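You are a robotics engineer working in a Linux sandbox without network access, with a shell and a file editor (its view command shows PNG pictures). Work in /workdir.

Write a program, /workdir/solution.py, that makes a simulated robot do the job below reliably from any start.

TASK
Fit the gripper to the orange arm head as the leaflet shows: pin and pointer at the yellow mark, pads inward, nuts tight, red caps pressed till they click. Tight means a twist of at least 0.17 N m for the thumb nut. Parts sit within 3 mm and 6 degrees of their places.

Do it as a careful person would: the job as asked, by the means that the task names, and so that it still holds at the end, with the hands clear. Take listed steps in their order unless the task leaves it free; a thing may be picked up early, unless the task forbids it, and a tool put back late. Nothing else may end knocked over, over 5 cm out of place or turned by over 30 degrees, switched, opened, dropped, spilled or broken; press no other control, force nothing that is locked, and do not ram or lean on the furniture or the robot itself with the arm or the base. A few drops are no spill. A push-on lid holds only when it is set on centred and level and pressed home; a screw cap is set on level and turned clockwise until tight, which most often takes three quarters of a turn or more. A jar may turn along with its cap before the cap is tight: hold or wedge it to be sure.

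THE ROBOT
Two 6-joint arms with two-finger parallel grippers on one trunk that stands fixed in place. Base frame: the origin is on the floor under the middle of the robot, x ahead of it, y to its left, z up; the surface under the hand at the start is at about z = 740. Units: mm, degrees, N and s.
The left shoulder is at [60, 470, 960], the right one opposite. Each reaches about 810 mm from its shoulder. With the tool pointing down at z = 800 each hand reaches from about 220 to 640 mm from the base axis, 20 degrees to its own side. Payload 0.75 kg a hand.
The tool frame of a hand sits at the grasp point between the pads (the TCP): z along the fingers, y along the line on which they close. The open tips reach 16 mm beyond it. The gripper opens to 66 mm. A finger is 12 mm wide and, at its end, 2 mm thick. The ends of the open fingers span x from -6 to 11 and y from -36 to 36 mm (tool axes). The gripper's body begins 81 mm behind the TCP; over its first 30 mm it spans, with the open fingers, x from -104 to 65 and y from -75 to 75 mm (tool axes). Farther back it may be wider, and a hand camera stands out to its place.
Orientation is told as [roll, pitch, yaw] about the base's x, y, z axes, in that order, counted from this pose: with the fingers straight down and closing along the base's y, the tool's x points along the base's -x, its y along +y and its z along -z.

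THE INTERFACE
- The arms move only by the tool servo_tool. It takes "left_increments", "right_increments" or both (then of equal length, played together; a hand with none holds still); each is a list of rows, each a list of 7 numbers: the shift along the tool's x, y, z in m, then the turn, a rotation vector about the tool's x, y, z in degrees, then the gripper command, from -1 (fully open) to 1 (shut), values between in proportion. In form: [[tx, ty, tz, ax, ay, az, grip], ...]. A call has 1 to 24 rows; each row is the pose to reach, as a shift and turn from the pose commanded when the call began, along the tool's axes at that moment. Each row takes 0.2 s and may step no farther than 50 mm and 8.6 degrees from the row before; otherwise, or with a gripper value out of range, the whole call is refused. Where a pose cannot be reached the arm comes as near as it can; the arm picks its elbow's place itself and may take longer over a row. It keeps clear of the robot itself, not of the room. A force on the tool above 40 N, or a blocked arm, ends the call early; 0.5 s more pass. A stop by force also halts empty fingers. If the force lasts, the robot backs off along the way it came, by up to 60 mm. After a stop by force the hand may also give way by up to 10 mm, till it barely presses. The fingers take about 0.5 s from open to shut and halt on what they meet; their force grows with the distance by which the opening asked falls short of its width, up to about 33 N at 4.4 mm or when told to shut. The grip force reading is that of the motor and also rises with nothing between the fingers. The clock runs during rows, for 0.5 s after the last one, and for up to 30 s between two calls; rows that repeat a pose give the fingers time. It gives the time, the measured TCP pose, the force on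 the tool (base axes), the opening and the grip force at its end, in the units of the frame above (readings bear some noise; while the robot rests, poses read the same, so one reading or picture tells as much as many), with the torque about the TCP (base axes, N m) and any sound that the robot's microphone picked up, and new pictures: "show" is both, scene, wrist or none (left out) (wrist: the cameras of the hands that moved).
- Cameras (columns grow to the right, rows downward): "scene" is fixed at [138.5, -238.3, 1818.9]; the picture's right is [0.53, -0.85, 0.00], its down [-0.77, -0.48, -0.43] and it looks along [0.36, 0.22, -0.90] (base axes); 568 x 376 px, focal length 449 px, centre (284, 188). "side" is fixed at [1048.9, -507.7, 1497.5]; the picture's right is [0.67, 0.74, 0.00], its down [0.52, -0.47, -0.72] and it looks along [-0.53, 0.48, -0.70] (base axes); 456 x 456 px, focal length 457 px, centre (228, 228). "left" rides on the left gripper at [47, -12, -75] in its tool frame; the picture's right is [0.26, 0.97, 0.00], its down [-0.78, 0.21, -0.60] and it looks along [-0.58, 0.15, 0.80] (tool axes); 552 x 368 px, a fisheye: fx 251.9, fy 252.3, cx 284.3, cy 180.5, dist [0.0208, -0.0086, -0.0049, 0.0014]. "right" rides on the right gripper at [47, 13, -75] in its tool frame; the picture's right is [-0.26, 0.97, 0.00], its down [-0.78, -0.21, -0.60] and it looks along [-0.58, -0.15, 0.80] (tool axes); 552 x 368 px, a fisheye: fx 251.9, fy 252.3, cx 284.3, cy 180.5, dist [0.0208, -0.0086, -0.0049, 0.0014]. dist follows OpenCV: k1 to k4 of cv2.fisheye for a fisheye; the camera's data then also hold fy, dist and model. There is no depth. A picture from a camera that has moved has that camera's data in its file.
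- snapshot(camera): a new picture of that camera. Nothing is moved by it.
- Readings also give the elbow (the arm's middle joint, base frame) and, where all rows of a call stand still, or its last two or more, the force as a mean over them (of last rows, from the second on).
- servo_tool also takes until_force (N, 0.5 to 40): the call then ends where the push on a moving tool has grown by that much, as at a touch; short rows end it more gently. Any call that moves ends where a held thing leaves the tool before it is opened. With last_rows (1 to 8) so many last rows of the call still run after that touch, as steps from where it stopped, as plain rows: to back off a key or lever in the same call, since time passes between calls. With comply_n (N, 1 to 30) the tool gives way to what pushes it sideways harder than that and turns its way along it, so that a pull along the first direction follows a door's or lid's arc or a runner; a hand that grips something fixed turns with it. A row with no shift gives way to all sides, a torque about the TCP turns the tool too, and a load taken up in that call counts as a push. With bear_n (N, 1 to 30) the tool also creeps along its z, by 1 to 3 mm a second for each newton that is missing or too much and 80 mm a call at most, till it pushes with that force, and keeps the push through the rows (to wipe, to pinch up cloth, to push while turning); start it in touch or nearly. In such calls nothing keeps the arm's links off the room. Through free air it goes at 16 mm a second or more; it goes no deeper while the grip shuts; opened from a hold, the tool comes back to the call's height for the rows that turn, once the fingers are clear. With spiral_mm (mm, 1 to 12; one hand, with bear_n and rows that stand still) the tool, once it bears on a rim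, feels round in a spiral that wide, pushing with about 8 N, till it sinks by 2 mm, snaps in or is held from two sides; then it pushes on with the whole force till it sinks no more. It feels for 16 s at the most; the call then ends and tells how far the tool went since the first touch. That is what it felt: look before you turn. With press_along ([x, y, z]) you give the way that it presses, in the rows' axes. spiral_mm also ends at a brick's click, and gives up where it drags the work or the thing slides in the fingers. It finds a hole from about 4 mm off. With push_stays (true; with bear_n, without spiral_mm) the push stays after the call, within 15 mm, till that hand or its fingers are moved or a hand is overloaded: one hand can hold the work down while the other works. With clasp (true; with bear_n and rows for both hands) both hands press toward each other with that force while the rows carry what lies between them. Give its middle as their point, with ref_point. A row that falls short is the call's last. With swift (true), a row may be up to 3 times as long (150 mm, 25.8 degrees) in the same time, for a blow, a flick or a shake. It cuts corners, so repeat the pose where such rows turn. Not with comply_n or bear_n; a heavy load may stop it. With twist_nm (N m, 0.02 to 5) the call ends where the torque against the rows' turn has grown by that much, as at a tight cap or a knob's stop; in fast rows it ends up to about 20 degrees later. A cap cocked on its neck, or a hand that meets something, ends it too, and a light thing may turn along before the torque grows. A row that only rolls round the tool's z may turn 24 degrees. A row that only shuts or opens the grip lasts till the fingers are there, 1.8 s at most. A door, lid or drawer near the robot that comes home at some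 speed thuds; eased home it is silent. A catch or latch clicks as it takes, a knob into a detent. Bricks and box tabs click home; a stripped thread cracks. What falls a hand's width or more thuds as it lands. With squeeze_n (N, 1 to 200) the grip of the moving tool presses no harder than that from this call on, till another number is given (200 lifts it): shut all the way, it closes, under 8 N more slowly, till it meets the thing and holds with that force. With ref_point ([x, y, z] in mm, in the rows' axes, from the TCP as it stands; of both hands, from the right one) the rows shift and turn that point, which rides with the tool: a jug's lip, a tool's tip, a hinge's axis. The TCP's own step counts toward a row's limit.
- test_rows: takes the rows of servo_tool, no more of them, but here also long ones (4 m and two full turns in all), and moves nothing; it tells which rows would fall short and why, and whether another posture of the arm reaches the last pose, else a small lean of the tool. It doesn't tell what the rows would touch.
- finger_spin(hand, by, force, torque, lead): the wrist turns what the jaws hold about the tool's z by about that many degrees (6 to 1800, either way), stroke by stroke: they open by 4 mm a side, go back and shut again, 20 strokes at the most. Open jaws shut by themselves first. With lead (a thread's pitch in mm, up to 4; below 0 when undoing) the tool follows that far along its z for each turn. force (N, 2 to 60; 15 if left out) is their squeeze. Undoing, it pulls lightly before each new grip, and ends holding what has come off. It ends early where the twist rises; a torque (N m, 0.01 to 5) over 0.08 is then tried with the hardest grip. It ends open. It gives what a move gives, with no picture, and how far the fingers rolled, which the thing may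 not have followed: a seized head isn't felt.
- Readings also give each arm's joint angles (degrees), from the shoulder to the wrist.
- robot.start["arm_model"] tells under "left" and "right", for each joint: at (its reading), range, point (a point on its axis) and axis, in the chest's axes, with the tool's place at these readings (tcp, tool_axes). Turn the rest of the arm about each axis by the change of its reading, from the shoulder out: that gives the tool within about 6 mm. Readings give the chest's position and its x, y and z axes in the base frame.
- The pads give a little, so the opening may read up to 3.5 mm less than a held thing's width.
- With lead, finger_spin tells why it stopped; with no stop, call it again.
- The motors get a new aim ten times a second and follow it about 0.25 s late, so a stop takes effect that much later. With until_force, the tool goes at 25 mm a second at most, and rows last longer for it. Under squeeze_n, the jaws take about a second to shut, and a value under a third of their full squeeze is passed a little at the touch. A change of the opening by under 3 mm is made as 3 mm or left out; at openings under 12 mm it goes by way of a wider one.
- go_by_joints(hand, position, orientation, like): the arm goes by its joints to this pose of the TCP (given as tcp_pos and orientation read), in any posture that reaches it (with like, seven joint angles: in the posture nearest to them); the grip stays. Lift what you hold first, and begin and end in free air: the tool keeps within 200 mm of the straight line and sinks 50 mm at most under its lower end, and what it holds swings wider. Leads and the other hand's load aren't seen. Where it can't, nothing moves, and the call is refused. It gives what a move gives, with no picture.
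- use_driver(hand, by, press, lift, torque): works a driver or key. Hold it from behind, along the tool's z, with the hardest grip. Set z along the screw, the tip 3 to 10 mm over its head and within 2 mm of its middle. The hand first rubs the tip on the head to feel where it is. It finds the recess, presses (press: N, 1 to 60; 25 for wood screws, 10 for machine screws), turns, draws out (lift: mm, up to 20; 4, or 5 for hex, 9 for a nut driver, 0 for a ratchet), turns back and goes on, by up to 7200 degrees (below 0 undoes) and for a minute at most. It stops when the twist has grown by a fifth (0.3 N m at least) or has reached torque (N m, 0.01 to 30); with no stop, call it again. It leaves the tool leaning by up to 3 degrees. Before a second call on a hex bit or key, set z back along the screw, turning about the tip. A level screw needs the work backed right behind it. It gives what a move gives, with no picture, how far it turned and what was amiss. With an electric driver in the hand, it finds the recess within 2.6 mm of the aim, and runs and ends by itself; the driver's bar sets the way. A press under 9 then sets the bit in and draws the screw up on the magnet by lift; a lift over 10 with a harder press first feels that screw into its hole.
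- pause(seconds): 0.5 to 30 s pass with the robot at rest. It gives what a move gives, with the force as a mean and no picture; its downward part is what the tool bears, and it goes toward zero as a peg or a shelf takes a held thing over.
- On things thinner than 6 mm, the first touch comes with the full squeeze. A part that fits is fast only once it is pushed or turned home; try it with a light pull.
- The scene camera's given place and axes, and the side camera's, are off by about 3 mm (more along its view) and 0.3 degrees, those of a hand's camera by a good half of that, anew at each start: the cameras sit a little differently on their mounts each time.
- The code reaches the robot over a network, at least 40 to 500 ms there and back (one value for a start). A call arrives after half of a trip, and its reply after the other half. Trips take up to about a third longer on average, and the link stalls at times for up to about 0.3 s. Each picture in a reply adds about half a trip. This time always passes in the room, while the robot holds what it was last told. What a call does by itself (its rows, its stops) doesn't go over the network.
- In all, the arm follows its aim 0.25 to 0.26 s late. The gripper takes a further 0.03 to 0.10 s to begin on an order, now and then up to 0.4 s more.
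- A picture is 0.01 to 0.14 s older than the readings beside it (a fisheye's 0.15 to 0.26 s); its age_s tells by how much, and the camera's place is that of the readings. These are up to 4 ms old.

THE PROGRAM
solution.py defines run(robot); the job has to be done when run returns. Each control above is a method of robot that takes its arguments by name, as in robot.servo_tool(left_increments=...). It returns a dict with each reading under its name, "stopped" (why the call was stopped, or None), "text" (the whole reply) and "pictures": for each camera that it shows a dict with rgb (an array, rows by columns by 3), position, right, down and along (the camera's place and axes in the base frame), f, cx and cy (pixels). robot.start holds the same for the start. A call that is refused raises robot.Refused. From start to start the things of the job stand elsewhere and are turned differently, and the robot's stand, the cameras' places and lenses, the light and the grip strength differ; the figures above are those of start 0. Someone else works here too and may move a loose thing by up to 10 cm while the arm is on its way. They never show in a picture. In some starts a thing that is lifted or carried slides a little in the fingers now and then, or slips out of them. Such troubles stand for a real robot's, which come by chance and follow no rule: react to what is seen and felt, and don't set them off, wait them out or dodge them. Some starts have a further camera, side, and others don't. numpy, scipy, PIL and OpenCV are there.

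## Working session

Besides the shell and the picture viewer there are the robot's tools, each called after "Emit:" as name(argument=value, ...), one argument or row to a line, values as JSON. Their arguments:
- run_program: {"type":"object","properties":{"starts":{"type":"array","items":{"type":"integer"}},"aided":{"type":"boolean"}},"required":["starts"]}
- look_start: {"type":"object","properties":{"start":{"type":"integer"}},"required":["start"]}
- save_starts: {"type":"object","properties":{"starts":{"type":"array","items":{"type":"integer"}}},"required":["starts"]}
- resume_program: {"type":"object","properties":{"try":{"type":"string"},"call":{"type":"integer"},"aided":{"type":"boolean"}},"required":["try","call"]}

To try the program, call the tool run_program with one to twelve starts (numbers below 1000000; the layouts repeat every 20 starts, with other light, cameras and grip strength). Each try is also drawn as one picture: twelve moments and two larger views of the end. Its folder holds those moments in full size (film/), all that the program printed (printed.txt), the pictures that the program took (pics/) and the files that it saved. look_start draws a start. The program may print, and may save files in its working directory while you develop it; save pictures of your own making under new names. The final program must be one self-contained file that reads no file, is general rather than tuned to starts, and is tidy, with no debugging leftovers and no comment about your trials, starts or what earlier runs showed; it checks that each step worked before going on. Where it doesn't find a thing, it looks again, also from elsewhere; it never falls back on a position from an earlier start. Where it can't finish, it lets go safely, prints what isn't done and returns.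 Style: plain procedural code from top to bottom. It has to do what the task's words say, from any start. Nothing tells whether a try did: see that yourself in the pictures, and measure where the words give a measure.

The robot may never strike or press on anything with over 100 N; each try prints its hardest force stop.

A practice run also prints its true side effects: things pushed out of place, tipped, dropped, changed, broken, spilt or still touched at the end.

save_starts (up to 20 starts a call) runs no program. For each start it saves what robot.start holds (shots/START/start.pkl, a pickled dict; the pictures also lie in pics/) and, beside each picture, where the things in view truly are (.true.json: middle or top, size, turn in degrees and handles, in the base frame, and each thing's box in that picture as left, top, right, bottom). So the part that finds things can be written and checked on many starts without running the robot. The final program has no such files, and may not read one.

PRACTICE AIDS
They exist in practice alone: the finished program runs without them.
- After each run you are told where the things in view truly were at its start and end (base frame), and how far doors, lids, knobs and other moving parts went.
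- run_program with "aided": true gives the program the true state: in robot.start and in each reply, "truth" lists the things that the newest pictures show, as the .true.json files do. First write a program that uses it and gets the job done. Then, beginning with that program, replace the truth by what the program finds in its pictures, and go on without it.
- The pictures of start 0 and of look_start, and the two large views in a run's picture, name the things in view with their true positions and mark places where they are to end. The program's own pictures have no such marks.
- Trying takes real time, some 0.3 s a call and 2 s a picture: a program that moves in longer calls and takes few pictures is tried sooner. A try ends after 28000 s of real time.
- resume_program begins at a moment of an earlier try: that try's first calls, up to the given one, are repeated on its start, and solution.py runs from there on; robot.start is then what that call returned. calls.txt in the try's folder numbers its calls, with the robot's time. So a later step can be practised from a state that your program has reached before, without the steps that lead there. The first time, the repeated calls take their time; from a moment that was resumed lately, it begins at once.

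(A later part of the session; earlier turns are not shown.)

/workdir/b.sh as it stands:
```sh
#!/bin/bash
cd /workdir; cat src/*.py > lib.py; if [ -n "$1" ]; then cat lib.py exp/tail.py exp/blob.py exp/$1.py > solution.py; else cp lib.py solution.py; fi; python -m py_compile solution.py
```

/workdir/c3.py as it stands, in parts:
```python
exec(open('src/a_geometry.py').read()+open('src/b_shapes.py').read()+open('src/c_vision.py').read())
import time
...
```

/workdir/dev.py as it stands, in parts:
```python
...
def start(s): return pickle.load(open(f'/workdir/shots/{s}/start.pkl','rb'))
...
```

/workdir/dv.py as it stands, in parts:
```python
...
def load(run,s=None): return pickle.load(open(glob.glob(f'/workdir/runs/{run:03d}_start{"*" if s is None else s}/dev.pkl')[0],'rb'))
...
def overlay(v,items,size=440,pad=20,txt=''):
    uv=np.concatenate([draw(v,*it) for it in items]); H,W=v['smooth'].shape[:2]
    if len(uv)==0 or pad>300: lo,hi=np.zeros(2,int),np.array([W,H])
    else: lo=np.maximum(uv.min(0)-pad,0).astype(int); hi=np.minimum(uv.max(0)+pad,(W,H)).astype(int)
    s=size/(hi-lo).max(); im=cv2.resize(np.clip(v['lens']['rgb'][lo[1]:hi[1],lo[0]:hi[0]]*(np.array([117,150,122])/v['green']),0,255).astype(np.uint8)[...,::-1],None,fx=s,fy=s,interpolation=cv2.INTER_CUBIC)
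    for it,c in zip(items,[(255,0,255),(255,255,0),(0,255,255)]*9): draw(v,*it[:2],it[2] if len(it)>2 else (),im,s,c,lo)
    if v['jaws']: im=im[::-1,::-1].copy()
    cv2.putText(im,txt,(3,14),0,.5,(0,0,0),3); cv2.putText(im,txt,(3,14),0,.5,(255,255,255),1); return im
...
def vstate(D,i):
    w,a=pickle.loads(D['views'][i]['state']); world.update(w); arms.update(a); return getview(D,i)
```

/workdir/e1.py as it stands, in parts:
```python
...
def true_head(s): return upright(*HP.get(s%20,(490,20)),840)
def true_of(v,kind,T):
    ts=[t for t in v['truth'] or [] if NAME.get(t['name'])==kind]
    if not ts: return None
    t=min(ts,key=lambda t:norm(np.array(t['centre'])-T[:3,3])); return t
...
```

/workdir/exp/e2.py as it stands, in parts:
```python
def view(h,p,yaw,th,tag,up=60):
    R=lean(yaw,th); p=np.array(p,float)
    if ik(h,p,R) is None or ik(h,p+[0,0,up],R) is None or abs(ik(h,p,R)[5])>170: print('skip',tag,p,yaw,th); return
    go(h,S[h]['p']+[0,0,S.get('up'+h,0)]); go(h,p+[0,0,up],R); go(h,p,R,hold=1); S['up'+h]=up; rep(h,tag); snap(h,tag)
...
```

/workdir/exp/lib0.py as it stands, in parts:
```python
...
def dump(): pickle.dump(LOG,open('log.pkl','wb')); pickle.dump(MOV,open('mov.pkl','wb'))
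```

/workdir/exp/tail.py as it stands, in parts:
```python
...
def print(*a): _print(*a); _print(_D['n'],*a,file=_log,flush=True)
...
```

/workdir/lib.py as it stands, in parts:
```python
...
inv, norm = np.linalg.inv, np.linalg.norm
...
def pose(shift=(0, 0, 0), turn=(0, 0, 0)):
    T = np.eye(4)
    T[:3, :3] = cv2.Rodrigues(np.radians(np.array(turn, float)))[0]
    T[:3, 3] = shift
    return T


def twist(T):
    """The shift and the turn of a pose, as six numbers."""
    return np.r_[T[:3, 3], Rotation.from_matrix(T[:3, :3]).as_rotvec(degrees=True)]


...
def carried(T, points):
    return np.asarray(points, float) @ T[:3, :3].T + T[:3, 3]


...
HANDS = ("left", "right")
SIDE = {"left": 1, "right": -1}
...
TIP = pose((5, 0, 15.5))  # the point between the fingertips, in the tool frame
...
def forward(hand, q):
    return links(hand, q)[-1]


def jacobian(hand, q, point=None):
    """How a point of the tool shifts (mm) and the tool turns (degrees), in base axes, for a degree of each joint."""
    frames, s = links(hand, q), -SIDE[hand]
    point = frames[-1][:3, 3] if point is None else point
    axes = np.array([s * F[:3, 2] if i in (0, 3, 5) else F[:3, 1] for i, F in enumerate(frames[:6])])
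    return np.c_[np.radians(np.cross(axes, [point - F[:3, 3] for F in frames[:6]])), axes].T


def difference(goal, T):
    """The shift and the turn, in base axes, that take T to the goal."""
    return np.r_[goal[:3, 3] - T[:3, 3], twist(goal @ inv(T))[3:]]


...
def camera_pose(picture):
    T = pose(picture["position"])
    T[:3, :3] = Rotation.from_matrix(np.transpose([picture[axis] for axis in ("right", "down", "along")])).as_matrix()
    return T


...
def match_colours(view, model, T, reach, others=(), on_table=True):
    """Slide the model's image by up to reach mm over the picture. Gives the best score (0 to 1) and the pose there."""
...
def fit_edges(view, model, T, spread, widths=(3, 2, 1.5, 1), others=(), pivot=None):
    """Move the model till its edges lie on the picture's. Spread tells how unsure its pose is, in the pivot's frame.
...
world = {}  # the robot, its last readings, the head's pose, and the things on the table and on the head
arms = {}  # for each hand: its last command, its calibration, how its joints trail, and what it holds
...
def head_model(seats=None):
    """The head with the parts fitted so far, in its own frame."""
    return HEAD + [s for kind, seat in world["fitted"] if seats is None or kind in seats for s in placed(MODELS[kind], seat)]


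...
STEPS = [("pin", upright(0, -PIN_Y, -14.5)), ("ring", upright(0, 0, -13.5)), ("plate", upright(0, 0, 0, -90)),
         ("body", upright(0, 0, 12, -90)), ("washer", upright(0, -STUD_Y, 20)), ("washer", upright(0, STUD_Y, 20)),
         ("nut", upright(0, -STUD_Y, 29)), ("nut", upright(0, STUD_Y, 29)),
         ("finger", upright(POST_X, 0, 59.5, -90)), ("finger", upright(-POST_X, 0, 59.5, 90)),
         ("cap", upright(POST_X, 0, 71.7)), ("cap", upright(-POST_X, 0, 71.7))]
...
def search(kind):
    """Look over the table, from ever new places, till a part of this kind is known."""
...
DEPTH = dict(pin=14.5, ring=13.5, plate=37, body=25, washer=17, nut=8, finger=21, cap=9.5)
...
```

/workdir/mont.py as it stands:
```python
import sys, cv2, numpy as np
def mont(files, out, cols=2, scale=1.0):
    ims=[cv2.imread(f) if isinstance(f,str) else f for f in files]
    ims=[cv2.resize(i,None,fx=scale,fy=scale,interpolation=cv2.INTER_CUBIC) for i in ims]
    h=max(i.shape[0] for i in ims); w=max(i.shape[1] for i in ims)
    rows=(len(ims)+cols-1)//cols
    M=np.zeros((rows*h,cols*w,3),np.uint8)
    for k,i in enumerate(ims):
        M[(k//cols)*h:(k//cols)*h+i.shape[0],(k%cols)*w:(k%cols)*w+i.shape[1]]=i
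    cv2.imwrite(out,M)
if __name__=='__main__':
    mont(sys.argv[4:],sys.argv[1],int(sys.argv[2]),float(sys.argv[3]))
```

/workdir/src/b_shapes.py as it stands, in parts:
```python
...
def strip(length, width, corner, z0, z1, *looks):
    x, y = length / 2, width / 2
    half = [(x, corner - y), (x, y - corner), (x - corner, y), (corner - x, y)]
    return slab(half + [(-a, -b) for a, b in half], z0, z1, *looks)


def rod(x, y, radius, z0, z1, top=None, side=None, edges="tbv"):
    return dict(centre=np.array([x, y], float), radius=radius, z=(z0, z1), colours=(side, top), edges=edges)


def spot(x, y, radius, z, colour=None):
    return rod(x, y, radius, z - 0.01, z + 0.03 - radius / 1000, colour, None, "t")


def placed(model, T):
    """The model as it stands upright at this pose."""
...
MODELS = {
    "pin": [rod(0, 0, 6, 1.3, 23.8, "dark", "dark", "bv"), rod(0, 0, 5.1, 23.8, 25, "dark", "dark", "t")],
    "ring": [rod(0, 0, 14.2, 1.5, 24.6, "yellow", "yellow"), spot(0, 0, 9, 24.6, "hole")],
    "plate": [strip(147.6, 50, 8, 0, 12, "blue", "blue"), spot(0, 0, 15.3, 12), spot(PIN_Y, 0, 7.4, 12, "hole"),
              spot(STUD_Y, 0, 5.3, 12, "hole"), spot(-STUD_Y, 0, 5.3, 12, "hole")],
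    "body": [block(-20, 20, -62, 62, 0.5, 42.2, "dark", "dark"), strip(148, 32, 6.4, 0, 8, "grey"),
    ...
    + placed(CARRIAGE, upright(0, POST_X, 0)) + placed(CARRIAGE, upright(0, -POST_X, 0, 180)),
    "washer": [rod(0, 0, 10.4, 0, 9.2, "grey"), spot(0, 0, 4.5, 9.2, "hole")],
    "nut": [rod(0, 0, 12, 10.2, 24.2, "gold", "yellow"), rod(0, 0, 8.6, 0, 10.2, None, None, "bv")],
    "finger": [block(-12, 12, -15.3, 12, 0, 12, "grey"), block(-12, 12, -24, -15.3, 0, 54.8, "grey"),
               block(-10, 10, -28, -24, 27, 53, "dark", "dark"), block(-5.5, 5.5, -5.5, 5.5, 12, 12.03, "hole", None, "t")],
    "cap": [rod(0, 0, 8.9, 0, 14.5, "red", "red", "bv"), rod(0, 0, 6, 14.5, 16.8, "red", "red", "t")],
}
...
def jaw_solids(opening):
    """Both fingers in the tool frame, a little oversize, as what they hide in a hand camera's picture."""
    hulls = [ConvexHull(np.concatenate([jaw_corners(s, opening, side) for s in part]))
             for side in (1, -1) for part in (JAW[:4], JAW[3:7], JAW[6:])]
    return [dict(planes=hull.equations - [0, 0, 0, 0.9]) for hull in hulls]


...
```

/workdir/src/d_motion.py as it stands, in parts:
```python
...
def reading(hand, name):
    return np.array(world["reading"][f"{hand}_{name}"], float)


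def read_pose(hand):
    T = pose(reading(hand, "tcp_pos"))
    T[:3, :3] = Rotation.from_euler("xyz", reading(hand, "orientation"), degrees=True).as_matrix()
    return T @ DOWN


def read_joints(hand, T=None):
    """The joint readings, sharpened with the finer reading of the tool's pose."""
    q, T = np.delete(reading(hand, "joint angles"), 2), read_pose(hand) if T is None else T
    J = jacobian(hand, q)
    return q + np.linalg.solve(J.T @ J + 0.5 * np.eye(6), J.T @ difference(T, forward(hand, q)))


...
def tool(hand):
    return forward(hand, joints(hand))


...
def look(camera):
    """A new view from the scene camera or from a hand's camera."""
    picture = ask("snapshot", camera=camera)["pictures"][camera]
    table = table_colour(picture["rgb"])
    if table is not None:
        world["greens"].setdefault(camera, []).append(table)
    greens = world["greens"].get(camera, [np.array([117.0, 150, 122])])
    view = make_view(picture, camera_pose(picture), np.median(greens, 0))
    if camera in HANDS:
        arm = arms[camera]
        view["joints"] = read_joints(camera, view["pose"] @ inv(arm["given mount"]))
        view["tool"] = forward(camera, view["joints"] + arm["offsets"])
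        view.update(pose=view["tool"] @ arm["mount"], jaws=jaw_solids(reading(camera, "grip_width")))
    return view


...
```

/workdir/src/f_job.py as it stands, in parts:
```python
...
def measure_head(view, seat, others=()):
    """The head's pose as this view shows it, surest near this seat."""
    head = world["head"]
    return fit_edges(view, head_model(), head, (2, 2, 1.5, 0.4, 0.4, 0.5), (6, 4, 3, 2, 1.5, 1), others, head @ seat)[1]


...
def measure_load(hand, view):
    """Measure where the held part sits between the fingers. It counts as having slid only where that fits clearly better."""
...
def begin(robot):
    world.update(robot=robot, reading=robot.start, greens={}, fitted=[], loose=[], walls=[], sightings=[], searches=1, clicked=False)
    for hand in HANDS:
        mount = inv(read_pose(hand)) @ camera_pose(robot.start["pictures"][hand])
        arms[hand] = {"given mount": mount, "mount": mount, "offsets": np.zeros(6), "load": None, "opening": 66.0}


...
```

```bash
cd /workdir && cat > e6.py <<'E'
from e1 import *
# collect in-hand samples with the true pose of the part in the view's frame
S=[]
for d in sorted(glob.glob('runs/020_start*')):
    s=int(d.split('start')[1]); D=pickle.load(open(d+'/dev.pkl','rb'))
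    for i in range(len(D['views'])):
        w,a=pickle.loads(D['views'][i]['state']); h=D['views'][i]['cam']
        if h not in HANDS or not a[h]['load']: continue
        v=vstate(D,i); L=arms[h]['load']; T=v['tool']@L['pose']; seat=STEPS[len(world['fitted'])][1]
        if norm((inv(world['head']@seat)@T)[:2,3])>10: continue
        world['reading']=[c[2] for c in D['calls'][:D['views'][i]['call']] if 'left_tcp_pos' in c[2]][-1]
        try: f=measure_load(h,v)
        except Trouble: continue
        T=v['tool']@L['pose']; H=measure_head(v,seat,placed(MODELS[L['kind']],T)); t=true_of(v,L['kind'],T)
        if t is None or (inv(H@seat)@T)[2,3]<DEPTH[L['kind']]-1: continue
        S.append(dict(s=s,i=i,kind=L['kind'],T=T,H=H,true=carried(H@inv(true_head(s)),t['centre']),tilt=t['tilt'],view={k:x for k,x in v.items() if k not in('maps','state','truth')}))
pickle.dump(S,open('inhand.pkl','wb')); print(len(S))
E
python e6.py; cat > e7.py <<'E'
from dv import *
S=pickle.load(open('inhand.pkl','rb'))
def ev(k,model,sp=3,show=False):
    out=[]
    for x in S:
        if x['kind']!=k: continue
        v=x['view']; f,T,_=fit_edges(v,model,x['T'],(sp,sp,sp,.2,.2,.3),(3,2,1.5,1,1,1),pivot=v['tool']@TIP)
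        mid=dict(pin=12.5,ring=12.5,plate=6,body=34.5,washer=4.5,nut=12,finger=27.5,cap=8.5)[k]
        c=carried(T,{'body':(6,0,mid),'finger':(0,-8,mid)}.get(k,(0,0,mid))); e=c-x['true']; eye=v['pose'][:3,3]
        los=(c-eye)/norm(c-eye); lat=np.cross(los,[0,0,1]); lat/=norm(lat); up=np.cross(lat,los); out.append((f,e@los,e@lat,e@up))
        if show: print('  ',x['s'],x['i'],v['cam'],x['tilt'],np.round(out[-1],2))
    out=np.array(out); return '%d mean %s std %s'%(len(out),out.mean(0),out.std(0))
if __name__=='__main__':
  for k in MODELS: print(k,ev(k,MODELS[k],show=k in('pin','washer','finger')))
E
python e7.py
```

```text
83
   40 20 left 1 [0.75 2.45 0.1  0.3 ]
   41 20 left 0 [0.88 1.88 0.17 0.19]
   42 20 left 1 [ 0.8   1.06  0.12 -0.29]
   43 20 left 0 [ 0.81  0.64  0.04 -0.3 ]
   47 20 left 1 [ 0.94  1.   -0.18 -0.41]
   50 20 left 1 [ 0.83  1.14 -0.    1.19]
   51 20 left 0 [ 0.82  0.15  0.43 -0.01]
   52 20 left 0 [ 0.78 -0.01  0.98  0.18]
   53 20 right 0 [ 0.86 -2.88 -0.02  0.57]
   53 21 right 7 [ 0.94  1.61  0.68 -0.2 ]
   53 22 right 3 [ 0.94  3.82 -0.01 -0.47]
   53 23 right 1 [0.94 4.31 0.48 0.76]
   53 24 right 5 [0.94 3.56 0.51 0.04]
   53 29 right 1 [0.94 0.45 1.14 2.66]
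   53 30 right 10 [0.92 0.44 2.57 1.21]
   57 20 left 1 [0.83 0.68 0.54 0.36]
   58 22 right 0 [ 0.75  0.62 -1.89  0.57]
pin 17 mean [0.86 1.23 0.33 0.37] std [0.07 1.64 0.84 0.76]
ring 11 mean [ 0.91  1.58 -0.02 -0.51] std [0.03 0.25 0.43 0.31]
plate 9 mean [ 0.94 -0.46  0.09 -0.11] std [0.03 1.23 0.48 0.66]
body 8 mean [ 0.71  0.53 -0.55 -0.41] std [0.04 0.52 0.34 0.7 ]
   40 58 right 0 [ 0.72  0.27  1.2  -1.61]
   40 68 left 0 [ 0.77 -0.89 -0.66  0.28]
   41 48 right 1 [ 0.7  -3.84  0.1  -1.49]
   41 54 right 0 [0.7  0.01 1.02 0.31]
   41 55 right 1 [ 0.73  1.31  1.12 -0.54]
   41 56 right 1 [ 0.84 -0.38  1.56 -0.01]
   42 51 right 0 [ 0.72 -0.05  0.53 -0.08]
   42 61 left 0 [ 0.72 -1.28  0.45  0.47]
   43 44 right 0 [ 0.79  0.08  0.84 -1.31]
   43 50 left 0 [ 0.7  -4.45  0.35 -1.03]
   47 44 right 4 [ 0.82 -1.54 -0.23 -0.75]
   47 54 left 0 [ 0.81 -0.55  0.37 -0.57]
   51 50 right 0 [ 0.87  1.69  0.45 -0.51]
   51 60 left 0 [ 0.76 -2.07 -0.72 -1.31]
washer 14 mean [ 0.76 -0.83  0.46 -0.58] std [0.06 1.67 0.65 0.68]
nut 14 mean [ 0.79 -1.2   0.37 -0.16] std [0.05 0.47 0.6  0.29]
   47 78 right 1 [ 0.8   4.22 -0.41  0.42]
   47 84 right 1 [0.85 0.53 1.49 0.  ]
   51 84 left 0 [ 0.82 -0.9  -0.3   0.02]
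   51 96 left 0 [ 0.77 -0.19  0.81 -1.03]
finger 4 mean [ 0.81  0.92  0.4  -0.15] std [0.03 1.97 0.79 0.54]
cap 6 mean [ 0.94 -0.66  0.48  0.11] std [0.06 1.16 0.32 0.29]
```

```bash
cd /workdir && cat > e8.py <<'E'
from e7 import *
S[:]=[x for x in S if x['tilt']<3]
for c in (0.5,0.8,1.1):
  for hole in (None,(4.5,9),(4.8,9),(4.3,8.3)):
    print('washer',c,hole,ev('washer',[rod(0,0,11,c,9-c)]+([rod(0,0,hole[0],hole[1]-.01,hole[1],None,None,'t')] if hole else [])))
for c in (0.8,1.1,1.4):
  for r in (5.85,6):
    print('pin',c,r,ev('pin',[rod(0,0,r,c,25-c)]),ev('pin',[rod(0,0,r,c,25-c,None,None,'bv'),rod(0,0,r-c,25-c,25,None,None,'t')]))
for c0,c1 in ((1,24),(1.5,24),(1.5,24.5),(1.5,23.5),(1.2,24.4)):
    print('ring',c0,c1,ev('ring',[rod(0,0,14,c0,c1),spot(0,0,9,c1+.4)]))
for r,z0,z1,rn in ((12,10.2,24,8.6),(12.15,10.2,24,8.6),(12.15,10,24,8.75),(12.15,10,24,9),(12.25,10,24,8.75),(12.1,10.4,24.4,8.75)):
    print('nut',r,z0,z1,rn,ev('nut',[rod(0,0,r,z0,z1),rod(0,0,rn,0,z0,None,None,'bv')]))
for r,z0,zt in ((8.9,14.5,16.8),(9,14.5,17),(9,14,17),(9,15,17)):
    print('cap',r,z0,zt,ev('cap',[rod(0,0,r,0,z0,None,None,'bv'),rod(0,0,6,z0,zt,None,None,'t')]))
E
python e8.py
```

```text
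washer 0.5 None 13 mean [ 0.8   0.09  0.47 -0.42] std [0.07 0.74 0.6  0.68]
washer 0.5 (4.5, 9) 13 mean [ 0.78  0.02  0.49 -0.46] std [0.05 0.74 0.52 0.66]
washer 0.5 (4.8, 9) 13 mean [ 0.78  0.09  0.49 -0.43] std [0.05 0.78 0.63 0.63]
washer 0.5 (4.3, 8.3) 13 mean [ 0.78 -0.07  0.52 -0.42] std [0.06 0.75 0.59 0.63]
washer 0.8 None 13 mean [ 0.8  -0.73  0.49 -0.29] std [0.06 0.67 0.58 0.68]
washer 0.8 (4.5, 9) 13 mean [ 0.76 -0.79  0.55 -0.33] std [0.03 0.67 0.51 0.63]
washer 0.8 (4.8, 9) 13 mean [ 0.79 -0.73  0.5  -0.31] std [0.04 0.8  0.63 0.62]
washer 0.8 (4.3, 8.3) 13 mean [ 0.78 -0.79  0.55 -0.32] std [0.06 0.8  0.54 0.63]
washer 1.1 None 13 mean [ 0.74 -1.17  0.55 -0.14] std [0.07 0.89 0.55 0.64]
washer 1.1 (4.5, 9) 13 mean [ 0.7  -1.46  0.53 -0.19] std [0.05 0.96 0.56 0.63]
washer 1.1 (4.8, 9) 13 mean [ 0.73 -1.39  0.53 -0.19] std [0.06 1.1  0.57 0.61]
washer 1.1 (4.3, 8.3) 13 mean [ 0.75 -1.48  0.51 -0.21] std [0.06 1.05 0.51 0.64]
pin 0.8 5.85 13 mean [0.81 0.87 0.1  0.34] std [0.07 1.3  0.77 0.68] 13 mean [0.86 0.68 0.08 0.46] std [0.07 1.5  0.74 0.74]
pin 0.8 6 13 mean [0.82 1.59 0.1  0.42] std [0.07 0.7  0.73 0.72] 13 mean [0.84 1.63 0.12 0.49] std [0.07 1.57 0.73 0.75]
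pin 1.1 5.85 13 mean [0.81 0.21 0.12 0.43] std [0.07 1.63 0.75 0.65] 13 mean [ 0.82 -0.22  0.14  0.39] std [0.07 1.99 0.78 0.7 ]
pin 1.1 6 13 mean [0.81 0.85 0.12 0.52] std [0.08 0.75 0.71 0.69] 13 mean [0.83 0.64 0.17 0.45] std [0.07 1.67 0.73 0.7 ]
pin 1.4 5.85 13 mean [ 0.77 -0.08  0.13  0.59] std [0.09 1.85 0.73 0.62] 13 mean [ 0.69 -0.48  0.12  0.43] std [0.07 2.56 0.91 0.78]
pin 1.4 6 13 mean [0.78 0.5  0.13 0.65] std [0.1  1.21 0.68 0.68] 13 mean [ 0.72 -0.07  0.16  0.48] std [0.07 2.24 0.82 0.81]
ring 1 24 11 mean [ 0.88  0.55 -0.03 -0.28] std [0.03 0.24 0.43 0.3 ]
ring 1.5 24 11 mean [ 0.86 -0.03 -0.   -0.35] std [0.04 0.38 0.43 0.31]
ring 1.5 24.5 11 mean [ 0.88  0.86 -0.02 -0.61] std [0.03 0.21 0.43 0.32]
ring 1.5 23.5 11 mean [ 0.78  0.11 -0.02  0.06] std [0.04 0.65 0.41 0.27]
ring 1.2 24.4 11 mean [ 0.88  1.07 -0.03 -0.52] std [0.03 0.28 0.43 0.32]
nut 12 10.2 24 8.6 14 mean [ 0.79 -1.62  0.35 -0.07] std [0.06 0.43 0.59 0.3 ]
nut 12.15 10.2 24 8.6 14 mean [ 0.76 -1.    0.35 -0.05] std [0.06 0.52 0.58 0.31]
nut 12.15 10 24 8.75 14 mean [ 0.78 -0.79  0.33 -0.02] std [0.06 0.49 0.58 0.32]
nut 12.15 10 24 9 14 mean [ 0.82 -0.4   0.33  0.05] std [0.07 0.48 0.59 0.31]
nut 12.25 10 24 8.75 14 mean [ 0.76 -0.4   0.31 -0.  ] std [0.06 0.55 0.56 0.32]
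nut 12.1 10.4 24.4 8.75 14 mean [ 0.8  -0.31  0.37 -0.22] std [0.06 0.53 0.59 0.3 ]
cap 8.9 14.5 16.8 5 mean [ 0.93 -0.86  0.54  0.16] std [0.06 1.18 0.33 0.29]
cap 9 14.5 17 5 mean [0.93 0.06 0.53 0.09] std [0.05 1.2  0.34 0.27]
cap 9 14 17 5 mean [0.93 0.07 0.52 0.09] std [0.06 1.17 0.33 0.27]
cap 9 15 17 5 mean [0.94 0.09 0.52 0.09] std [0.05 1.24 0.33 0.27]
```

```bash
cd /workdir && python - <<'E'
p='src/b_shapes.py'; s=open(p).read()
a=s.index('    "pin": [rod'); b=s.index('    "plate": [strip')
s=s[:a]+'''    "pin": [rod(0, 0, 6, 1.2, 23.8, "dark", "dark")],
    "ring": [rod(0, 0, 14, 1.2, 24, "yellow", "yellow"), spot(0, 0, 9, 24.4, "hole")],
'''+s[b:]
s=s.replace('''rod(0, 0, 10.4, 0, 9.2, "grey"), spot(0, 0, 4.5, 9.2, "hole")''','''rod(0, 0, 11, 0.5, 8.5, "grey"), spot(0, 0, 4.5, 8.9, "hole")''')
s=s.replace('''[rod(0, 0, 12, 10.2, 24.2, "gold", "yellow"), rod(0, 0, 8.6, 0, 10.2, None, None, "bv")]''','''[rod(0, 0, 12.15, 10.2, 24.2, "gold", "yellow"), rod(0, 0, 9, 0, 10.2, None, None, "bv")]''')
s=s.replace('''[rod(0, 0, 8.9, 0, 14.5, "red", "red", "bv"), rod(0, 0, 6, 14.5, 16.8, "red", "red", "t")]''','''[rod(0, 0, 9, 0, 14.5, "red", "red", "bv"), rod(0, 0, 6, 14.5, 17, "red", "red", "t")]''')
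open(p,'w').write(s)
p='src/d_motion.py'; s=open(p).read()
s=s.replace('''def read_joints(hand, T=None):
    """The joint readings, sharpened with the finer reading of the tool's pose."""
    q, T = np.delete(reading(hand, "joint angles"), 2), read_pose(hand) if T is None else T
    J = jacobian(hand, q)
    return q + np.linalg.solve(J.T @ J + 0.5 * np.eye(6), J.T @ difference(T, forward(hand, q)))''','''def read_joints(hand):
    """The joint readings, sharpened with the finer reading of the tool's pose."""
    q = np.delete(reading(hand, "joint angles"), 2)
    J = jacobian(hand, q)
    return q + np.linalg.solve(J.T @ J + 0.5 * np.eye(6), J.T @ difference(read_pose(hand), forward(hand, q)))''')
s=s.replace('''        arm = arms[camera]
        view["joints"] = read_joints(camera, view["pose"] @ inv(arm["given mount"]))
        view["tool"] = forward(camera, view["joints"] + arm["offsets"])
        view.update(pose=view["tool"] @ arm["mount"], jaws=jaw_solids(reading(camera, "grip_width")))
''','''        view.update(joints=read_joints(camera), tool=tool(camera), pose=tool(camera) @ arms[camera]["mount"],
                    jaws=jaw_solids(reading(camera, "grip_width")))
''')
open(p,'w').write(s)
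p='src/f_job.py'; s=open(p).read()
s=s.replace('''        mount = inv(read_pose(hand)) @ camera_pose(robot.start["pictures"][hand])
''','''        mount = pose((47.15, -12.5 * SIDE[hand], -75.4), twist(inv(read_pose(hand)) @ camera_pose(robot.start["pictures"][hand]))[3:])
''')
open(p,'w').write(s)
E
./b.sh full; python e7.py | grep mean;  grep -v "sight_head\|note_parts" runs/020_start41/log.txt | cut -c1-230 | tail -52
```

```text
pin 17 mean [0.83 0.77 0.31 0.46] std [0.09 0.91 0.83 0.66]
ring 11 mean [ 0.88  0.32 -0.02 -0.31] std [0.03 0.2  0.42 0.3 ]
plate 9 mean [ 0.94 -0.46  0.09 -0.11] std [0.03 1.23 0.48 0.66]
body 8 mean [ 0.71  0.53 -0.55 -0.41] std [0.04 0.52 0.34 0.7 ]
washer 14 mean [ 0.78  0.14  0.47 -0.49] std [0.06 0.76 0.55 0.61]
nut 14 mean [ 0.82 -0.08  0.34 -0.06] std [0.07 0.53 0.58 0.31]
finger 4 mean [ 0.81  0.92  0.4  -0.15] std [0.03 1.97 0.79 0.54]
cap 6 mean [0.94 0.26 0.47 0.03] std [0.05 1.19 0.33 0.28]
 170 choose ==== body <550.0 300.0 740.0 y180.0 t0.0> left lean31 cost1.9  t348
 174 part v40 0.80 [ 3.5  0.2  0.  -0.  -0.  -0.8]
 180 load v41 f0.68 (tight 0.68 wide 0.67) [ 1.   1.2 -0.   0.  -0.1 -0.3] w41.8 t0.6 TRUE 544 300 809 y179 t1
 187 load v42 f0.65 (tight 0.65 wide 0.66) [ 0.3 -0.2 -0.2  0.1  0.3 -0.1] w41.8 t0.2 TRUE 489 12 919 y-90 t0
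 187 measure_head f0.90 [-0.6  0.  -0.2 -0.3 -0.1  0.1]
 189 lower 22.0 -> 19.0 xy[ 0.1 -0. ]
 190 bear 5 N t2.0 [ 1.2 -0.4 -7.2 -0.3 -0.5  0.2] F[-0.4 -1.   5.2]TRUE 491 14 899 y-90 t1
 191   [st] stopped in row 6 (left hand): it sank and bears again, or is held from two sides; the commanded pose is now th
 191 bear 12 N t7.6 [  0.4  -0.7 -13.5   2.4  -3.2   0.9] F[-0.8 -0.6  2. ]the left : [-0.3, -1.3, -13.7]TRUE 490 13 886 y-90 t0
 192 load v43 f0.49 (tight 0.34 wide 0.49) [ 0.6 -0.2 -0.8  1.8  1.6 -0.5] w41.8 t2.2 TRUE 490 13 887 y-90 t0
 192 measure_head f0.81 [-0.4 -0.1  0.1  0.1 -0.4 -0.1]
 195 measure_head f0.85 [-0.5  0.  -0.2  0.  -0.3 -0.1]
 195 locate v44 0.80 [ 0.3  0.7 -0.4 -0.5 -0.   0.3]TRUE 490 13 886 y-90 t0
 200 choose ==== washer <588.0 -228.9 740.1 y-0.0 t0.0> right lean16 cost0.4  t412
 204 part v46 0.84 [ 0.1  0.3  0.1 -0.  -0.  -0. ]
 210 load v47 f0.74 (tight 0.74 wide 0.83) [-0.1  1.7  0.6  0.   0.   0. ] w20.4 t0.3 TRUE 592 -227 772 y-67 t0
 214 load v48 f0.62 (tight 0.62 wide 0.75) [ 0.2  0.2 -0.1  0.  -0.  -0. ] w20.4 t0.3 TRUE 492 -39 886 y-52 t1
 214 measure_head f0.74 [-0.5 -0.   0.4 -0.7  0.7 -0.2]
 219 lower 14.0 -> 16.2 xy[ 0.2 -0.2]
 220 bear 5 N t1.9 [ -1.6  -1.  -10.6  -0.5   0.5   0.1] F[-1.5 -3.   5.5]TRUE 490 -40 870 y-53 t11
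 221 bear 12 N t18.0 [-0.5  0.7 -6.4  1.1 -3.1 -2.6] F[ 7.9 -0.9 11.8]the right : [-1.3, -0.1, -1.6]TRUE 490 -40 865 y-61 t0
 222 load v49 f0.59 (tight 0.59 wide 0.65) [ 0.2 -0.5 -0.2  0.  -0.  -0. ] w20.4 t2.3 TRUE 490 -40 865 y-61 t0
 222 measure_head f0.66 [-0.6  0.5  0.2 -0.   0.3 -0. ]
 225 measure_head f0.73 [-0.7 -0.3  0.3 -0.2  0.1 -0.4]
 225 locate v50 0.33 [ 0.  -0.   0.5  0.   0.  -0. ]TRUE 490 -40 864 y174 t0
225 Trying again: the washer does not show in its seat
 228 choose ==== washer <335.9 -38.0 740.1 y-0.0 t0.0> right lean16 cost0.5  t475
 231 part v52 0.80 [ 0.4  0.   0.1 -0.  -0.  -0. ]
 237 load v53 f0.64 (tight 0.64 wide 0.76) [ 0.9  1.3 -0.2  0.  -0.  -0. ] w20.4 t0.2 TRUE 341 -36 774 y-48 t0
 240 load v54 f0.68 (tight 0.68 wide 0.75) [ 0.3  0.2 -0.6  0.   0.  -0. ] w20.4 t0.1 TRUE 490 -40 889 y-93 t0
 240 measure_head f0.70 [-1.1  0.4  0.2 -0.9  0.3 -0.3]
 243 lower 14.0 -> 14.1 xy[-0.1 -0.4]
 244 bear 5 N t1.9 [ 0.4  0.1 -6.   0.1 -0.2  0. ] F[ 2.2  0.  10.2]TRUE 490 -39 874 y-93 t1
 245 bear 12 N t17.0 [-0.6  0.4 -0.1 -0.5 -2.  -3.1] F[ -2.3 -15.4  11.3]the right : [-0.8, 0.2, -0.3]TRUE 490 -39 874 y-94 t1
 246 bear 12 N t16.9 [-0.1 -1.1 -0.6  1.3  0.6  3.5] F[-1.6 -2.7 11.4]the right : [-0.2, -1.2, -0.4]TRUE 489 -40 874 y-90 t0
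 253 load v55 f0.70 (tight 0.70 wide 0.79) [-0.  -0.2 -0.5 -0.   0.   0. ] w20.4 t0.4 TRUE 491 -40 890 y-90 t1
 253 measure_head f0.71 [-1.2  0.2  0.6 -1.2  0.4 -0.5]
 258 lower 14.0 -> 12.2 xy[-1.  -1.1]
 259 bear 5 N t1.9 [ 1.2  1.2 -4.6  0.2 -0.2 -0. ] F[2.4 0.6 9.7]TRUE 490 -39 874 y-90 t1
 260 bear 12 N t16.9 [-1.   0.4  0.2 -1.1 -1.4 -3.3] F[ -2.3 -16.7  11.2]the right : [-0.9, 0.3, -0.1]TRUE 490 -39 874 y-93 t2
 261 bear 12 N t17.0 [ 0.1 -1.1 -0.6  1.8  0.5  3.9] F[-4.4 -5.8 10. ]the right : [-0.3, -1.3, -0.2]TRUE 489 -40 874 y-89 t1
 268 load v56 f0.81 (tight 0.81 wide 0.86) [ 0.5  0.1 -0.8 -0.   0.   0. ] w20.4 t0.6 TRUE 491 -38 891 y-89 t1
 268 measure_head f0.73 [-1.2  0.   0.6 -1.   0.6 -0.8]
 270 lower 14.0 -> 13.2 xy[-1.3 -0.7]
 271 bear 5 N t2.0 [ 1.   1.2 -5.3  0.3 -0.4  0. ] F[ 0.7 -0.3  8.5]TRUE 490 -39 874 y-89 t0
 272 bear 12 N t17.0 [-1.2 -0.   0.6  0.2 -2.8 -2.4] F[13.3  0.7  9.6]the right : [-1.6, -0.3, 0.1]TRUE 489 -39 874 y-91 t2
 273 bear 12 N t16.9 [ 1.   0.5 -0.5 -0.3  2.1  2. ] F[-10.  -11.5  10.5]the right : [1.2, 0.5, -0.2]TRUE 490 -39 874 y-89 t0
274 Trying again: the washer does not go into its seat
274 Trying again: there is no place to set the washer down
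274 Trying again: there is no place to set the washer down
274 Not done: washer, washer, nut, nut, finger, finger, cap, cap (there is no place to set the washer down)
277 calls 277 views 57 cpu 93 time 646.8 settle [1.61 0.87]
```

```bash
cd /workdir && for s in 50 52 58; do echo == $s; grep -B14 "does not show" runs/020_start$s/log.txt | cut -c1-200; done; cat > l1.py <<'E'
from e1 import *
import re
ims=[]
rows=[]
for d in sorted(glob.glob('runs/%03d_start*'%int(sys.argv[1]))):
    s=int(d.split('start')[1]); D=None
    for l in open(d+'/log.txt'):
        m=re.search(r'locate v(\d+) ([\d.]+)',l)
        if not m: continue
        D=D or pickle.load(open(d+'/dev.pkl','rb')); i=int(m[1]); v=vstate(D,i); kind,seat=STEPS[len(world['fitted'])]; model=MODELS[kind]
        head=measure_head(v,seat,placed(model,world['head']@seat)); solids=placed(head_model(),head)
        f,T,_=fit_edges(v,model,head@seat,(.25,.25,3,.3,.3,1),(5,3,2,1.5,1),solids); c=match_colours(v,model,T,.5,solids,on_table=False)[0]
        print(s,i,kind,m[2],'edges %.2f colours %.2f'%(f,c),l.split(']')[-1].strip())
        if float(m[2])<.66 and kind!='nut': ims.append(overlay(v,[(model,T,solids)],460,30,'%d v%d %.2f %.2f'%(s,i,f,c)))
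ims=[cv2.copyMakeBorder(im,0,460-im.shape[0],0,460-im.shape[1],0) for im in ims][:9]; ims+=[ims[0]*0]*(-len(ims)%3)
cv2.imwrite('view/a.png',np.vstack([np.hstack(ims[i:i+3]) for i in range(0,len(ims),3)]))
E
python l1.py 20 | sort -k3,3 -s
```

```text
== 50
 124 part v30 0.95 [-0.1  0.4  0.  -0.  -0.   0. ]
 130 load v31 f0.95 (tight 0.95 wide 0.96) [-0.4  2.  -0.5  0.   0.1 -0.1] w49.6 t0.3 TRUE 411 228 775 y166 t0
 134 load v32 f0.99 (tight 0.99 wide 0.99) [-0.1 -0.   0.1  0.   0.   0.1] w49.6 t0.8 TRUE 490 23 885 y-90 t1
 134 measure_head f0.99 [-2.5 -1.2 -2.3 -0.1  0.1 -0. ]
 139 lower 34.0 -> 38.2 xy[0.7 1.4]
 140 bear 5 N t1.8 [  0.8  -0.7 -12.   -0.3  -0.5  -0. ] F[-0.6  1.1  3.4]TRUE 491 20 869 y-90 t3
 141   [st] stopped in row 6 (left hand): it sank and bears again, or is held from two sides; the commanded pose is now th
 141 bear 12 N t3.6 [ -0.2  -0.9 -22.9   0.4   0.2   0.2] F[-0.3  0.5  2.3]the left : [-0.2, -1.0, -20.6]TRUE 490 19 846 y-90 t0
 142 bear 12 N t17.4 [-0.   1.2 -1.4 -1.3  0.5 -2.9] F[-9.5 -0.2 10.3]the left : [0.3, 1.3, -1.3]TRUE 490 21 846 y-90 t0
 143 load v33 f0.94 (tight 0.69 wide 0.94) [ 0.3 -0.  -1.2  0.7 -1.4 -1.8] w49.8 t0.2 TRUE 490 21 846 y-90 t0
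 143 measure_head f0.92 [-0.4 -2.   0.4  0.   0.3 -0.3]
 144   [short] n: row 1 (row 1: the arm can't take that pose from this posture; short by 0.0 mm and 3.0 degrees)
 146 measure_head f0.35 [ 2.4  3.5 -5.9  0.5 -0.6  0.4]
 146 locate v34 0.27 [-0.  -0.1 11.2  0.   0.   0.4]TRUE 491 20 846 y-90 t0
146 Trying again: the plate does not show in its seat
== 52
 86 locate v22 0.72 [0.  0.  0.4 0.  0.  0. ]TRUE 490 35 838 y46 t0
 89 note_parts v23 bo0.70(580,343) ri0.68(363,275)
 89 choose ==== ring <363.3 275.6 739.9 y0.0 t0.0> left lean8 cost0.4  t181
 92 part v24 0.80 [ 0.   0.3 -0.7 -0.  -0.   0. ]
 101 load v25 f0.81 (tight 0.81 wide 0.83) [-0.3  1.1  0.6 -0.  -0.   0. ] w27.0 t0.2 TRUE 371 277 782 y-59 t0
 108 load v26 f0.83 (tight 0.83 wide 0.85) [-0.   0.   0.1  0.1  0.  -0. ] w27.0 t0.1 TRUE 490 71 862 y-134 t0
 108 measure_head f0.84 [ 0.1  0.2  0.3  0.2 -0.2  0. ]
 113 lower 10.5 -> 10.4 xy[-1.3  0.1]
 114 bear 5 N t2.0 [ 2.  -1.  -6.8 -0.7 -0.7 -0. ] F[ 2.  -2.5 -0.3]TRUE 490 70 845 y-134 t1
 115 bear 12 N t18.1 [ 1.2  1.1 -6.5 -2.8 -0.2 -3.8] F[-12.9  -2.   10.4]the left : [0.3, 1.4, 0.3]TRUE 490 71 839 y-138 t2
 116 load v27 f0.72 (tight 0.72 wide 0.74) [-0.   0.3  0.6 -0.   0.   0. ] w27.0 t3.4 TRUE 490 71 839 y-137 t2
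 116 measure_head f0.82 [ 0.5  1.3 -0.5  0.2 -0.   0.1]
 119 measure_head f0.89 [ 0.3 -0.2  0.1 -0.  -0.2 -0.2]
 119 locate v28 0.47 [-0.   0.   4.1 -0.  -0.  -0. ]TRUE 491 71 841 y-135 t10
119 Trying again: the ring does not show in its seat
== 58
 153 choose ==== plate <430.0 140.0 740.0 y-120.0 t0.0> right lean44 cost4.2  t284
 157 part v37 0.83 [ 2.5 -3.   1.1 -0.   0.   0.2]
 167 load v38 f0.87 (tight 0.87 wide 0.88) [ 0.4 -0.4  0.1  0.1 -0.2  0.1] w49.3 t0.4 TRUE 433 139 771 y-119 t1
 173 load v39 f0.89 (tight 0.89 wide 0.89) [ 0.1  0.   0.  -0.   0.1 -0. ] w49.3 t0.2 TRUE 538 -79 890 y-90 t0
 173 measure_head f1.00 [-0.5 -0.3  0.3 -0.   0.   0. ]
 175 lower 34.0 -> 35.9 xy[0.2 0.8]
 176 bear 5 N t1.8 [  0.5   0.3 -17.4   0.1  -0.   -0. ] F[0.7 0.8 0.5]TRUE 540 -80 865 y-90 t0
 177 bear 12 N t18.4 [ -0.3   1.1 -20.1   2.4  -0.5  -0.1] F[ 6.5 -1.5  4.8]the right : [-0.5, 0.0, -1.1]TRUE 540 -80 846 y-90 t0
 178 load v40 f0.80 (tight 0.37 wide 0.80) [ 0.2  0.  -1.3 -0.6  2.8  0.2] w49.3 t0.1 TRUE 540 -80 846 y-90 t0
 178 measure_head f0.84 [-0.3 -0.1 -0.2  0.   0.2 -0.2]
 179   [short] n: row 1 (row 1: the arm can't take that pose from this posture; short by 0.0 mm and 4.0 degrees)
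 180   [st] stopped in row 7 (right hand): the force on the tool passed its limit at 44 N (the readings are from after the
 181 measure_head f0.84 [-0.4 -0.5  0.2  0.   0.3 -0.1]
 181 locate v41 0.17 [ 0.4 -0.3  3.2  0.3  0.5 -0.2]TRUE 540 -80 846 y-90 t0
181 Trying again: the plate does not show in its seat
40 54 body 0.88 edges 0.82 colours 0.94 TRUE 489 14 886 y-90 t0
41 44 body 0.80 edges 0.69 colours 0.91 TRUE 490 13 886 y-90 t0
42 47 body 0.87 edges 0.82 colours 0.94 TRUE 489 14 886 y-90 t0
43 40 body 0.89 edges 0.83 colours 0.95 TRUE 440 64 886 y-90 t0
47 40 body 0.84 edges 0.79 colours 0.89 TRUE 490 -37 886 y-90 t0
51 46 body 0.88 edges 0.81 colours 0.94 TRUE 490 114 886 y-90 t0
47 91 cap 0.96 edges 0.00 colours 0.00 TRUE 536 -73 848 y-169 t0
47 92 cap 0.93 edges 0.06 colours 0.04 TRUE 536 -73 848 y-169 t0
47 95 cap 0.92 edges 0.93 colours 0.90 TRUE 533 -29 921 y-170 t0
47 100 cap 0.92 edges 0.89 colours 0.94 TRUE 447 -29 921 y-40 t0
51 103 cap 0.94 edges 0.00 colours 0.00 TRUE 443 77 848 y37 t0
51 104 cap 0.92 edges 0.00 colours 0.00 TRUE 443 77 848 y37 t0
51 107 cap 0.80 edges 0.72 colours 0.81 TRUE 533 120 921 y-99 t0
51 114 cap 0.85 edges 0.34 colours 0.03 TRUE 444 79 848 y-57 t0
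51 115 cap 0.96 edges 0.41 colours 0.02 TRUE 444 79 848 y-57 t0
51 118 cap 0.96 edges 0.97 colours 0.92 TRUE 447 121 921 y-72 t0
47 80 finger 0.81 edges 0.88 colours 0.75 TRUE 525 -29 927 y-93 t0
47 86 finger 0.83 edges 0.80 colours 0.86 TRUE 455 -30 927 y89 t0
51 86 finger 0.88 edges 0.88 colours 0.90 TRUE 525 120 927 y-90 t0
51 98 finger 0.78 edges 0.81 colours 0.76 TRUE 455 120 927 y89 t0
40 76 nut 0.11 edges 0.12 colours 0.04 TRUE 672 -41 752 y167 t90
40 77 nut 0.11 edges 0.24 colours 0.04 TRUE 672 -41 752 y167 t90
40 78 nut 0.10 edges 0.21 colours 0.04 TRUE 672 -41 752 y167 t90
42 69 nut 0.11 edges 0.19 colours 0.04 TRUE 704 -178 752 y-42 t90
42 70 nut 0.11 edges 0.25 colours 0.04 TRUE 704 -178 752 y-42 t90
42 71 nut 0.11 edges 0.21 colours 0.04 TRUE 704 -178 752 y-42 t90
43 58 nut 0.10 edges 0.26 colours 0.04 TRUE 328 -236 752 y-111 t0
43 59 nut 0.10 edges 0.19 colours 0.04 TRUE 328 -236 752 y-111 t0
43 60 nut 0.09 edges 0.17 colours 0.04 TRUE 328 -236 752 y-111 t0
47 64 nut 0.74 edges 0.73 colours 0.81 TRUE 490 -90 888 y-129 t0
47 65 nut 0.86 edges 0.92 colours 0.80 TRUE 490 -90 881 y-117 t0
47 66 nut 0.82 edges 0.83 colours 0.84 TRUE 490 -90 881 y-117 t0
47 67 nut 0.88 edges 0.88 colours 0.91 TRUE 490 -90 881 y-121 t0
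47 73 nut 0.86 edges 0.36 colours 0.84 TRUE 490 30 888 y5 t0
47 74 nut 0.86 edges 0.89 colours 0.91 TRUE 490 30 881 y-1 t0
51 68 nut 0.90 edges 0.50 colours 0.68 TRUE 490 60 888 y-117 t0
51 69 nut 0.87 edges 0.87 colours 0.87 TRUE 490 60 881 y-110 t0
51 79 nut 0.81 edges 0.86 colours 0.75 TRUE 490 180 888 y104 t0
51 80 nut 0.82 edges 0.86 colours 0.79 TRUE 490 180 881 y121 t0
40 22 pin 0.82 edges 0.79 colours 0.85 TRUE 490 -15 838 y77 t0
41 22 pin 0.72 edges 0.77 colours 0.79 TRUE 490 -15 838 y29 t0
42 22 pin 0.77 edges 0.85 colours 0.82 TRUE 490 -15 838 y-54 t0
43 22 pin 0.73 edges 0.86 colours 0.82 TRUE 440 35 838 y151 t0
47 22 pin 0.81 edges 0.87 colours 0.85 TRUE 490 -65 838 y55 t0
50 22 pin 0.76 edges 0.83 colours 0.81 TRUE 490 -15 838 y-10 t0
51 22 pin 0.74 edges 0.84 colours 0.84 TRUE 490 85 838 y-14 t0
52 22 pin 0.72 edges 0.74 colours 0.80 TRUE 490 35 838 y46 t0
53 32 pin 0.70 edges 0.66 colours 0.00 TRUE 540 -65 838 y178 t0
57 22 pin 0.77 edges 0.87 colours 0.79 TRUE 490 -15 838 y28 t0
58 24 pin 0.72 edges 0.88 colours 0.66 TRUE 540 -115 838 y172 t0
40 40 plate 0.87 edges 0.93 colours 0.82 TRUE 491 20 846 y-90 t0
41 34 plate 0.91 edges 0.97 colours 0.83 TRUE 489 20 846 y-90 t0
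42 34 plate 0.91 edges 0.97 colours 0.83 TRUE 491 20 846 y-90 t0
43 34 plate 0.75 edges 0.91 colours 0.64 TRUE 441 70 846 y-90 t0
47 34 plate 0.77 edges 0.98 colours 0.62 TRUE 491 -30 846 y-90 t0
50 34 plate 0.27 edges 0.38 colours 0.10 TRUE 491 20 846 y-90 t0
51 40 plate 0.76 edges 0.94 colours 0.63 TRUE 490 120 846 y-90 t0
57 34 plate 0.55 edges 0.88 colours 0.35 TRUE 490 20 846 y-90 t0
58 41 plate 0.17 edges 0.48 colours 0.07 TRUE 540 -80 846 y-90 t0
40 34 ring 0.89 edges 0.92 colours 0.87 TRUE 490 20 839 y59 t0
41 28 ring 0.87 edges 0.90 colours 0.86 TRUE 490 20 839 y-4 t0
42 28 ring 0.91 edges 0.94 colours 0.89 TRUE 490 20 839 y14 t0
43 28 ring 0.90 edges 0.94 colours 0.85 TRUE 440 70 839 y-115 t0
47 28 ring 0.87 edges 0.95 colours 0.86 TRUE 490 -30 839 y-116 t0
50 28 ring 0.88 edges 0.93 colours 0.87 TRUE 490 20 839 y146 t0
51 28 ring 0.86 edges 0.90 colours 0.89 TRUE 490 120 839 y117 t0
52 28 ring 0.47 edges 0.39 colours 0.36 TRUE 491 71 841 y-135 t10
53 38 ring 0.91 edges 0.97 colours 0.89 TRUE 540 -30 839 y-84 t0
57 28 ring 0.90 edges 0.95 colours 0.87 TRUE 490 20 839 y91 t0
58 30 ring 0.90 edges 0.96 colours 0.86 TRUE 540 -80 839 y119 t0
40 60 washer 0.83 edges 0.82 colours 0.95 TRUE 490 -40 864 y99 t0
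40 70 washer 0.79 edges 0.67 colours 0.92 TRUE 490 80 864 y163 t0
41 50 washer 0.33 edges 0.81 colours 0.13 TRUE 490 -40 864 y174 t0
42 53 washer 0.82 edges 0.81 colours 0.94 TRUE 490 -40 864 y109 t0
42 63 washer 0.79 edges 0.69 colours 0.93 TRUE 490 80 864 y101 t0
43 46 washer 0.85 edges 0.85 colours 0.93 TRUE 440 10 864 y157 t0
43 52 washer 0.83 edges 0.78 colours 0.96 TRUE 440 130 864 y150 t0
47 46 washer 0.82 edges 0.75 colours 0.96 TRUE 490 -90 864 y94 t0
47 56 washer 0.56 edges 0.39 colours 0.77 TRUE 502 20 864 y63 t0
51 52 washer 0.80 edges 0.81 colours 0.82 TRUE 489 60 864 y118 t0
51 62 washer 0.79 edges 0.86 colours 0.96 TRUE 490 180 864 y-165 t0
```

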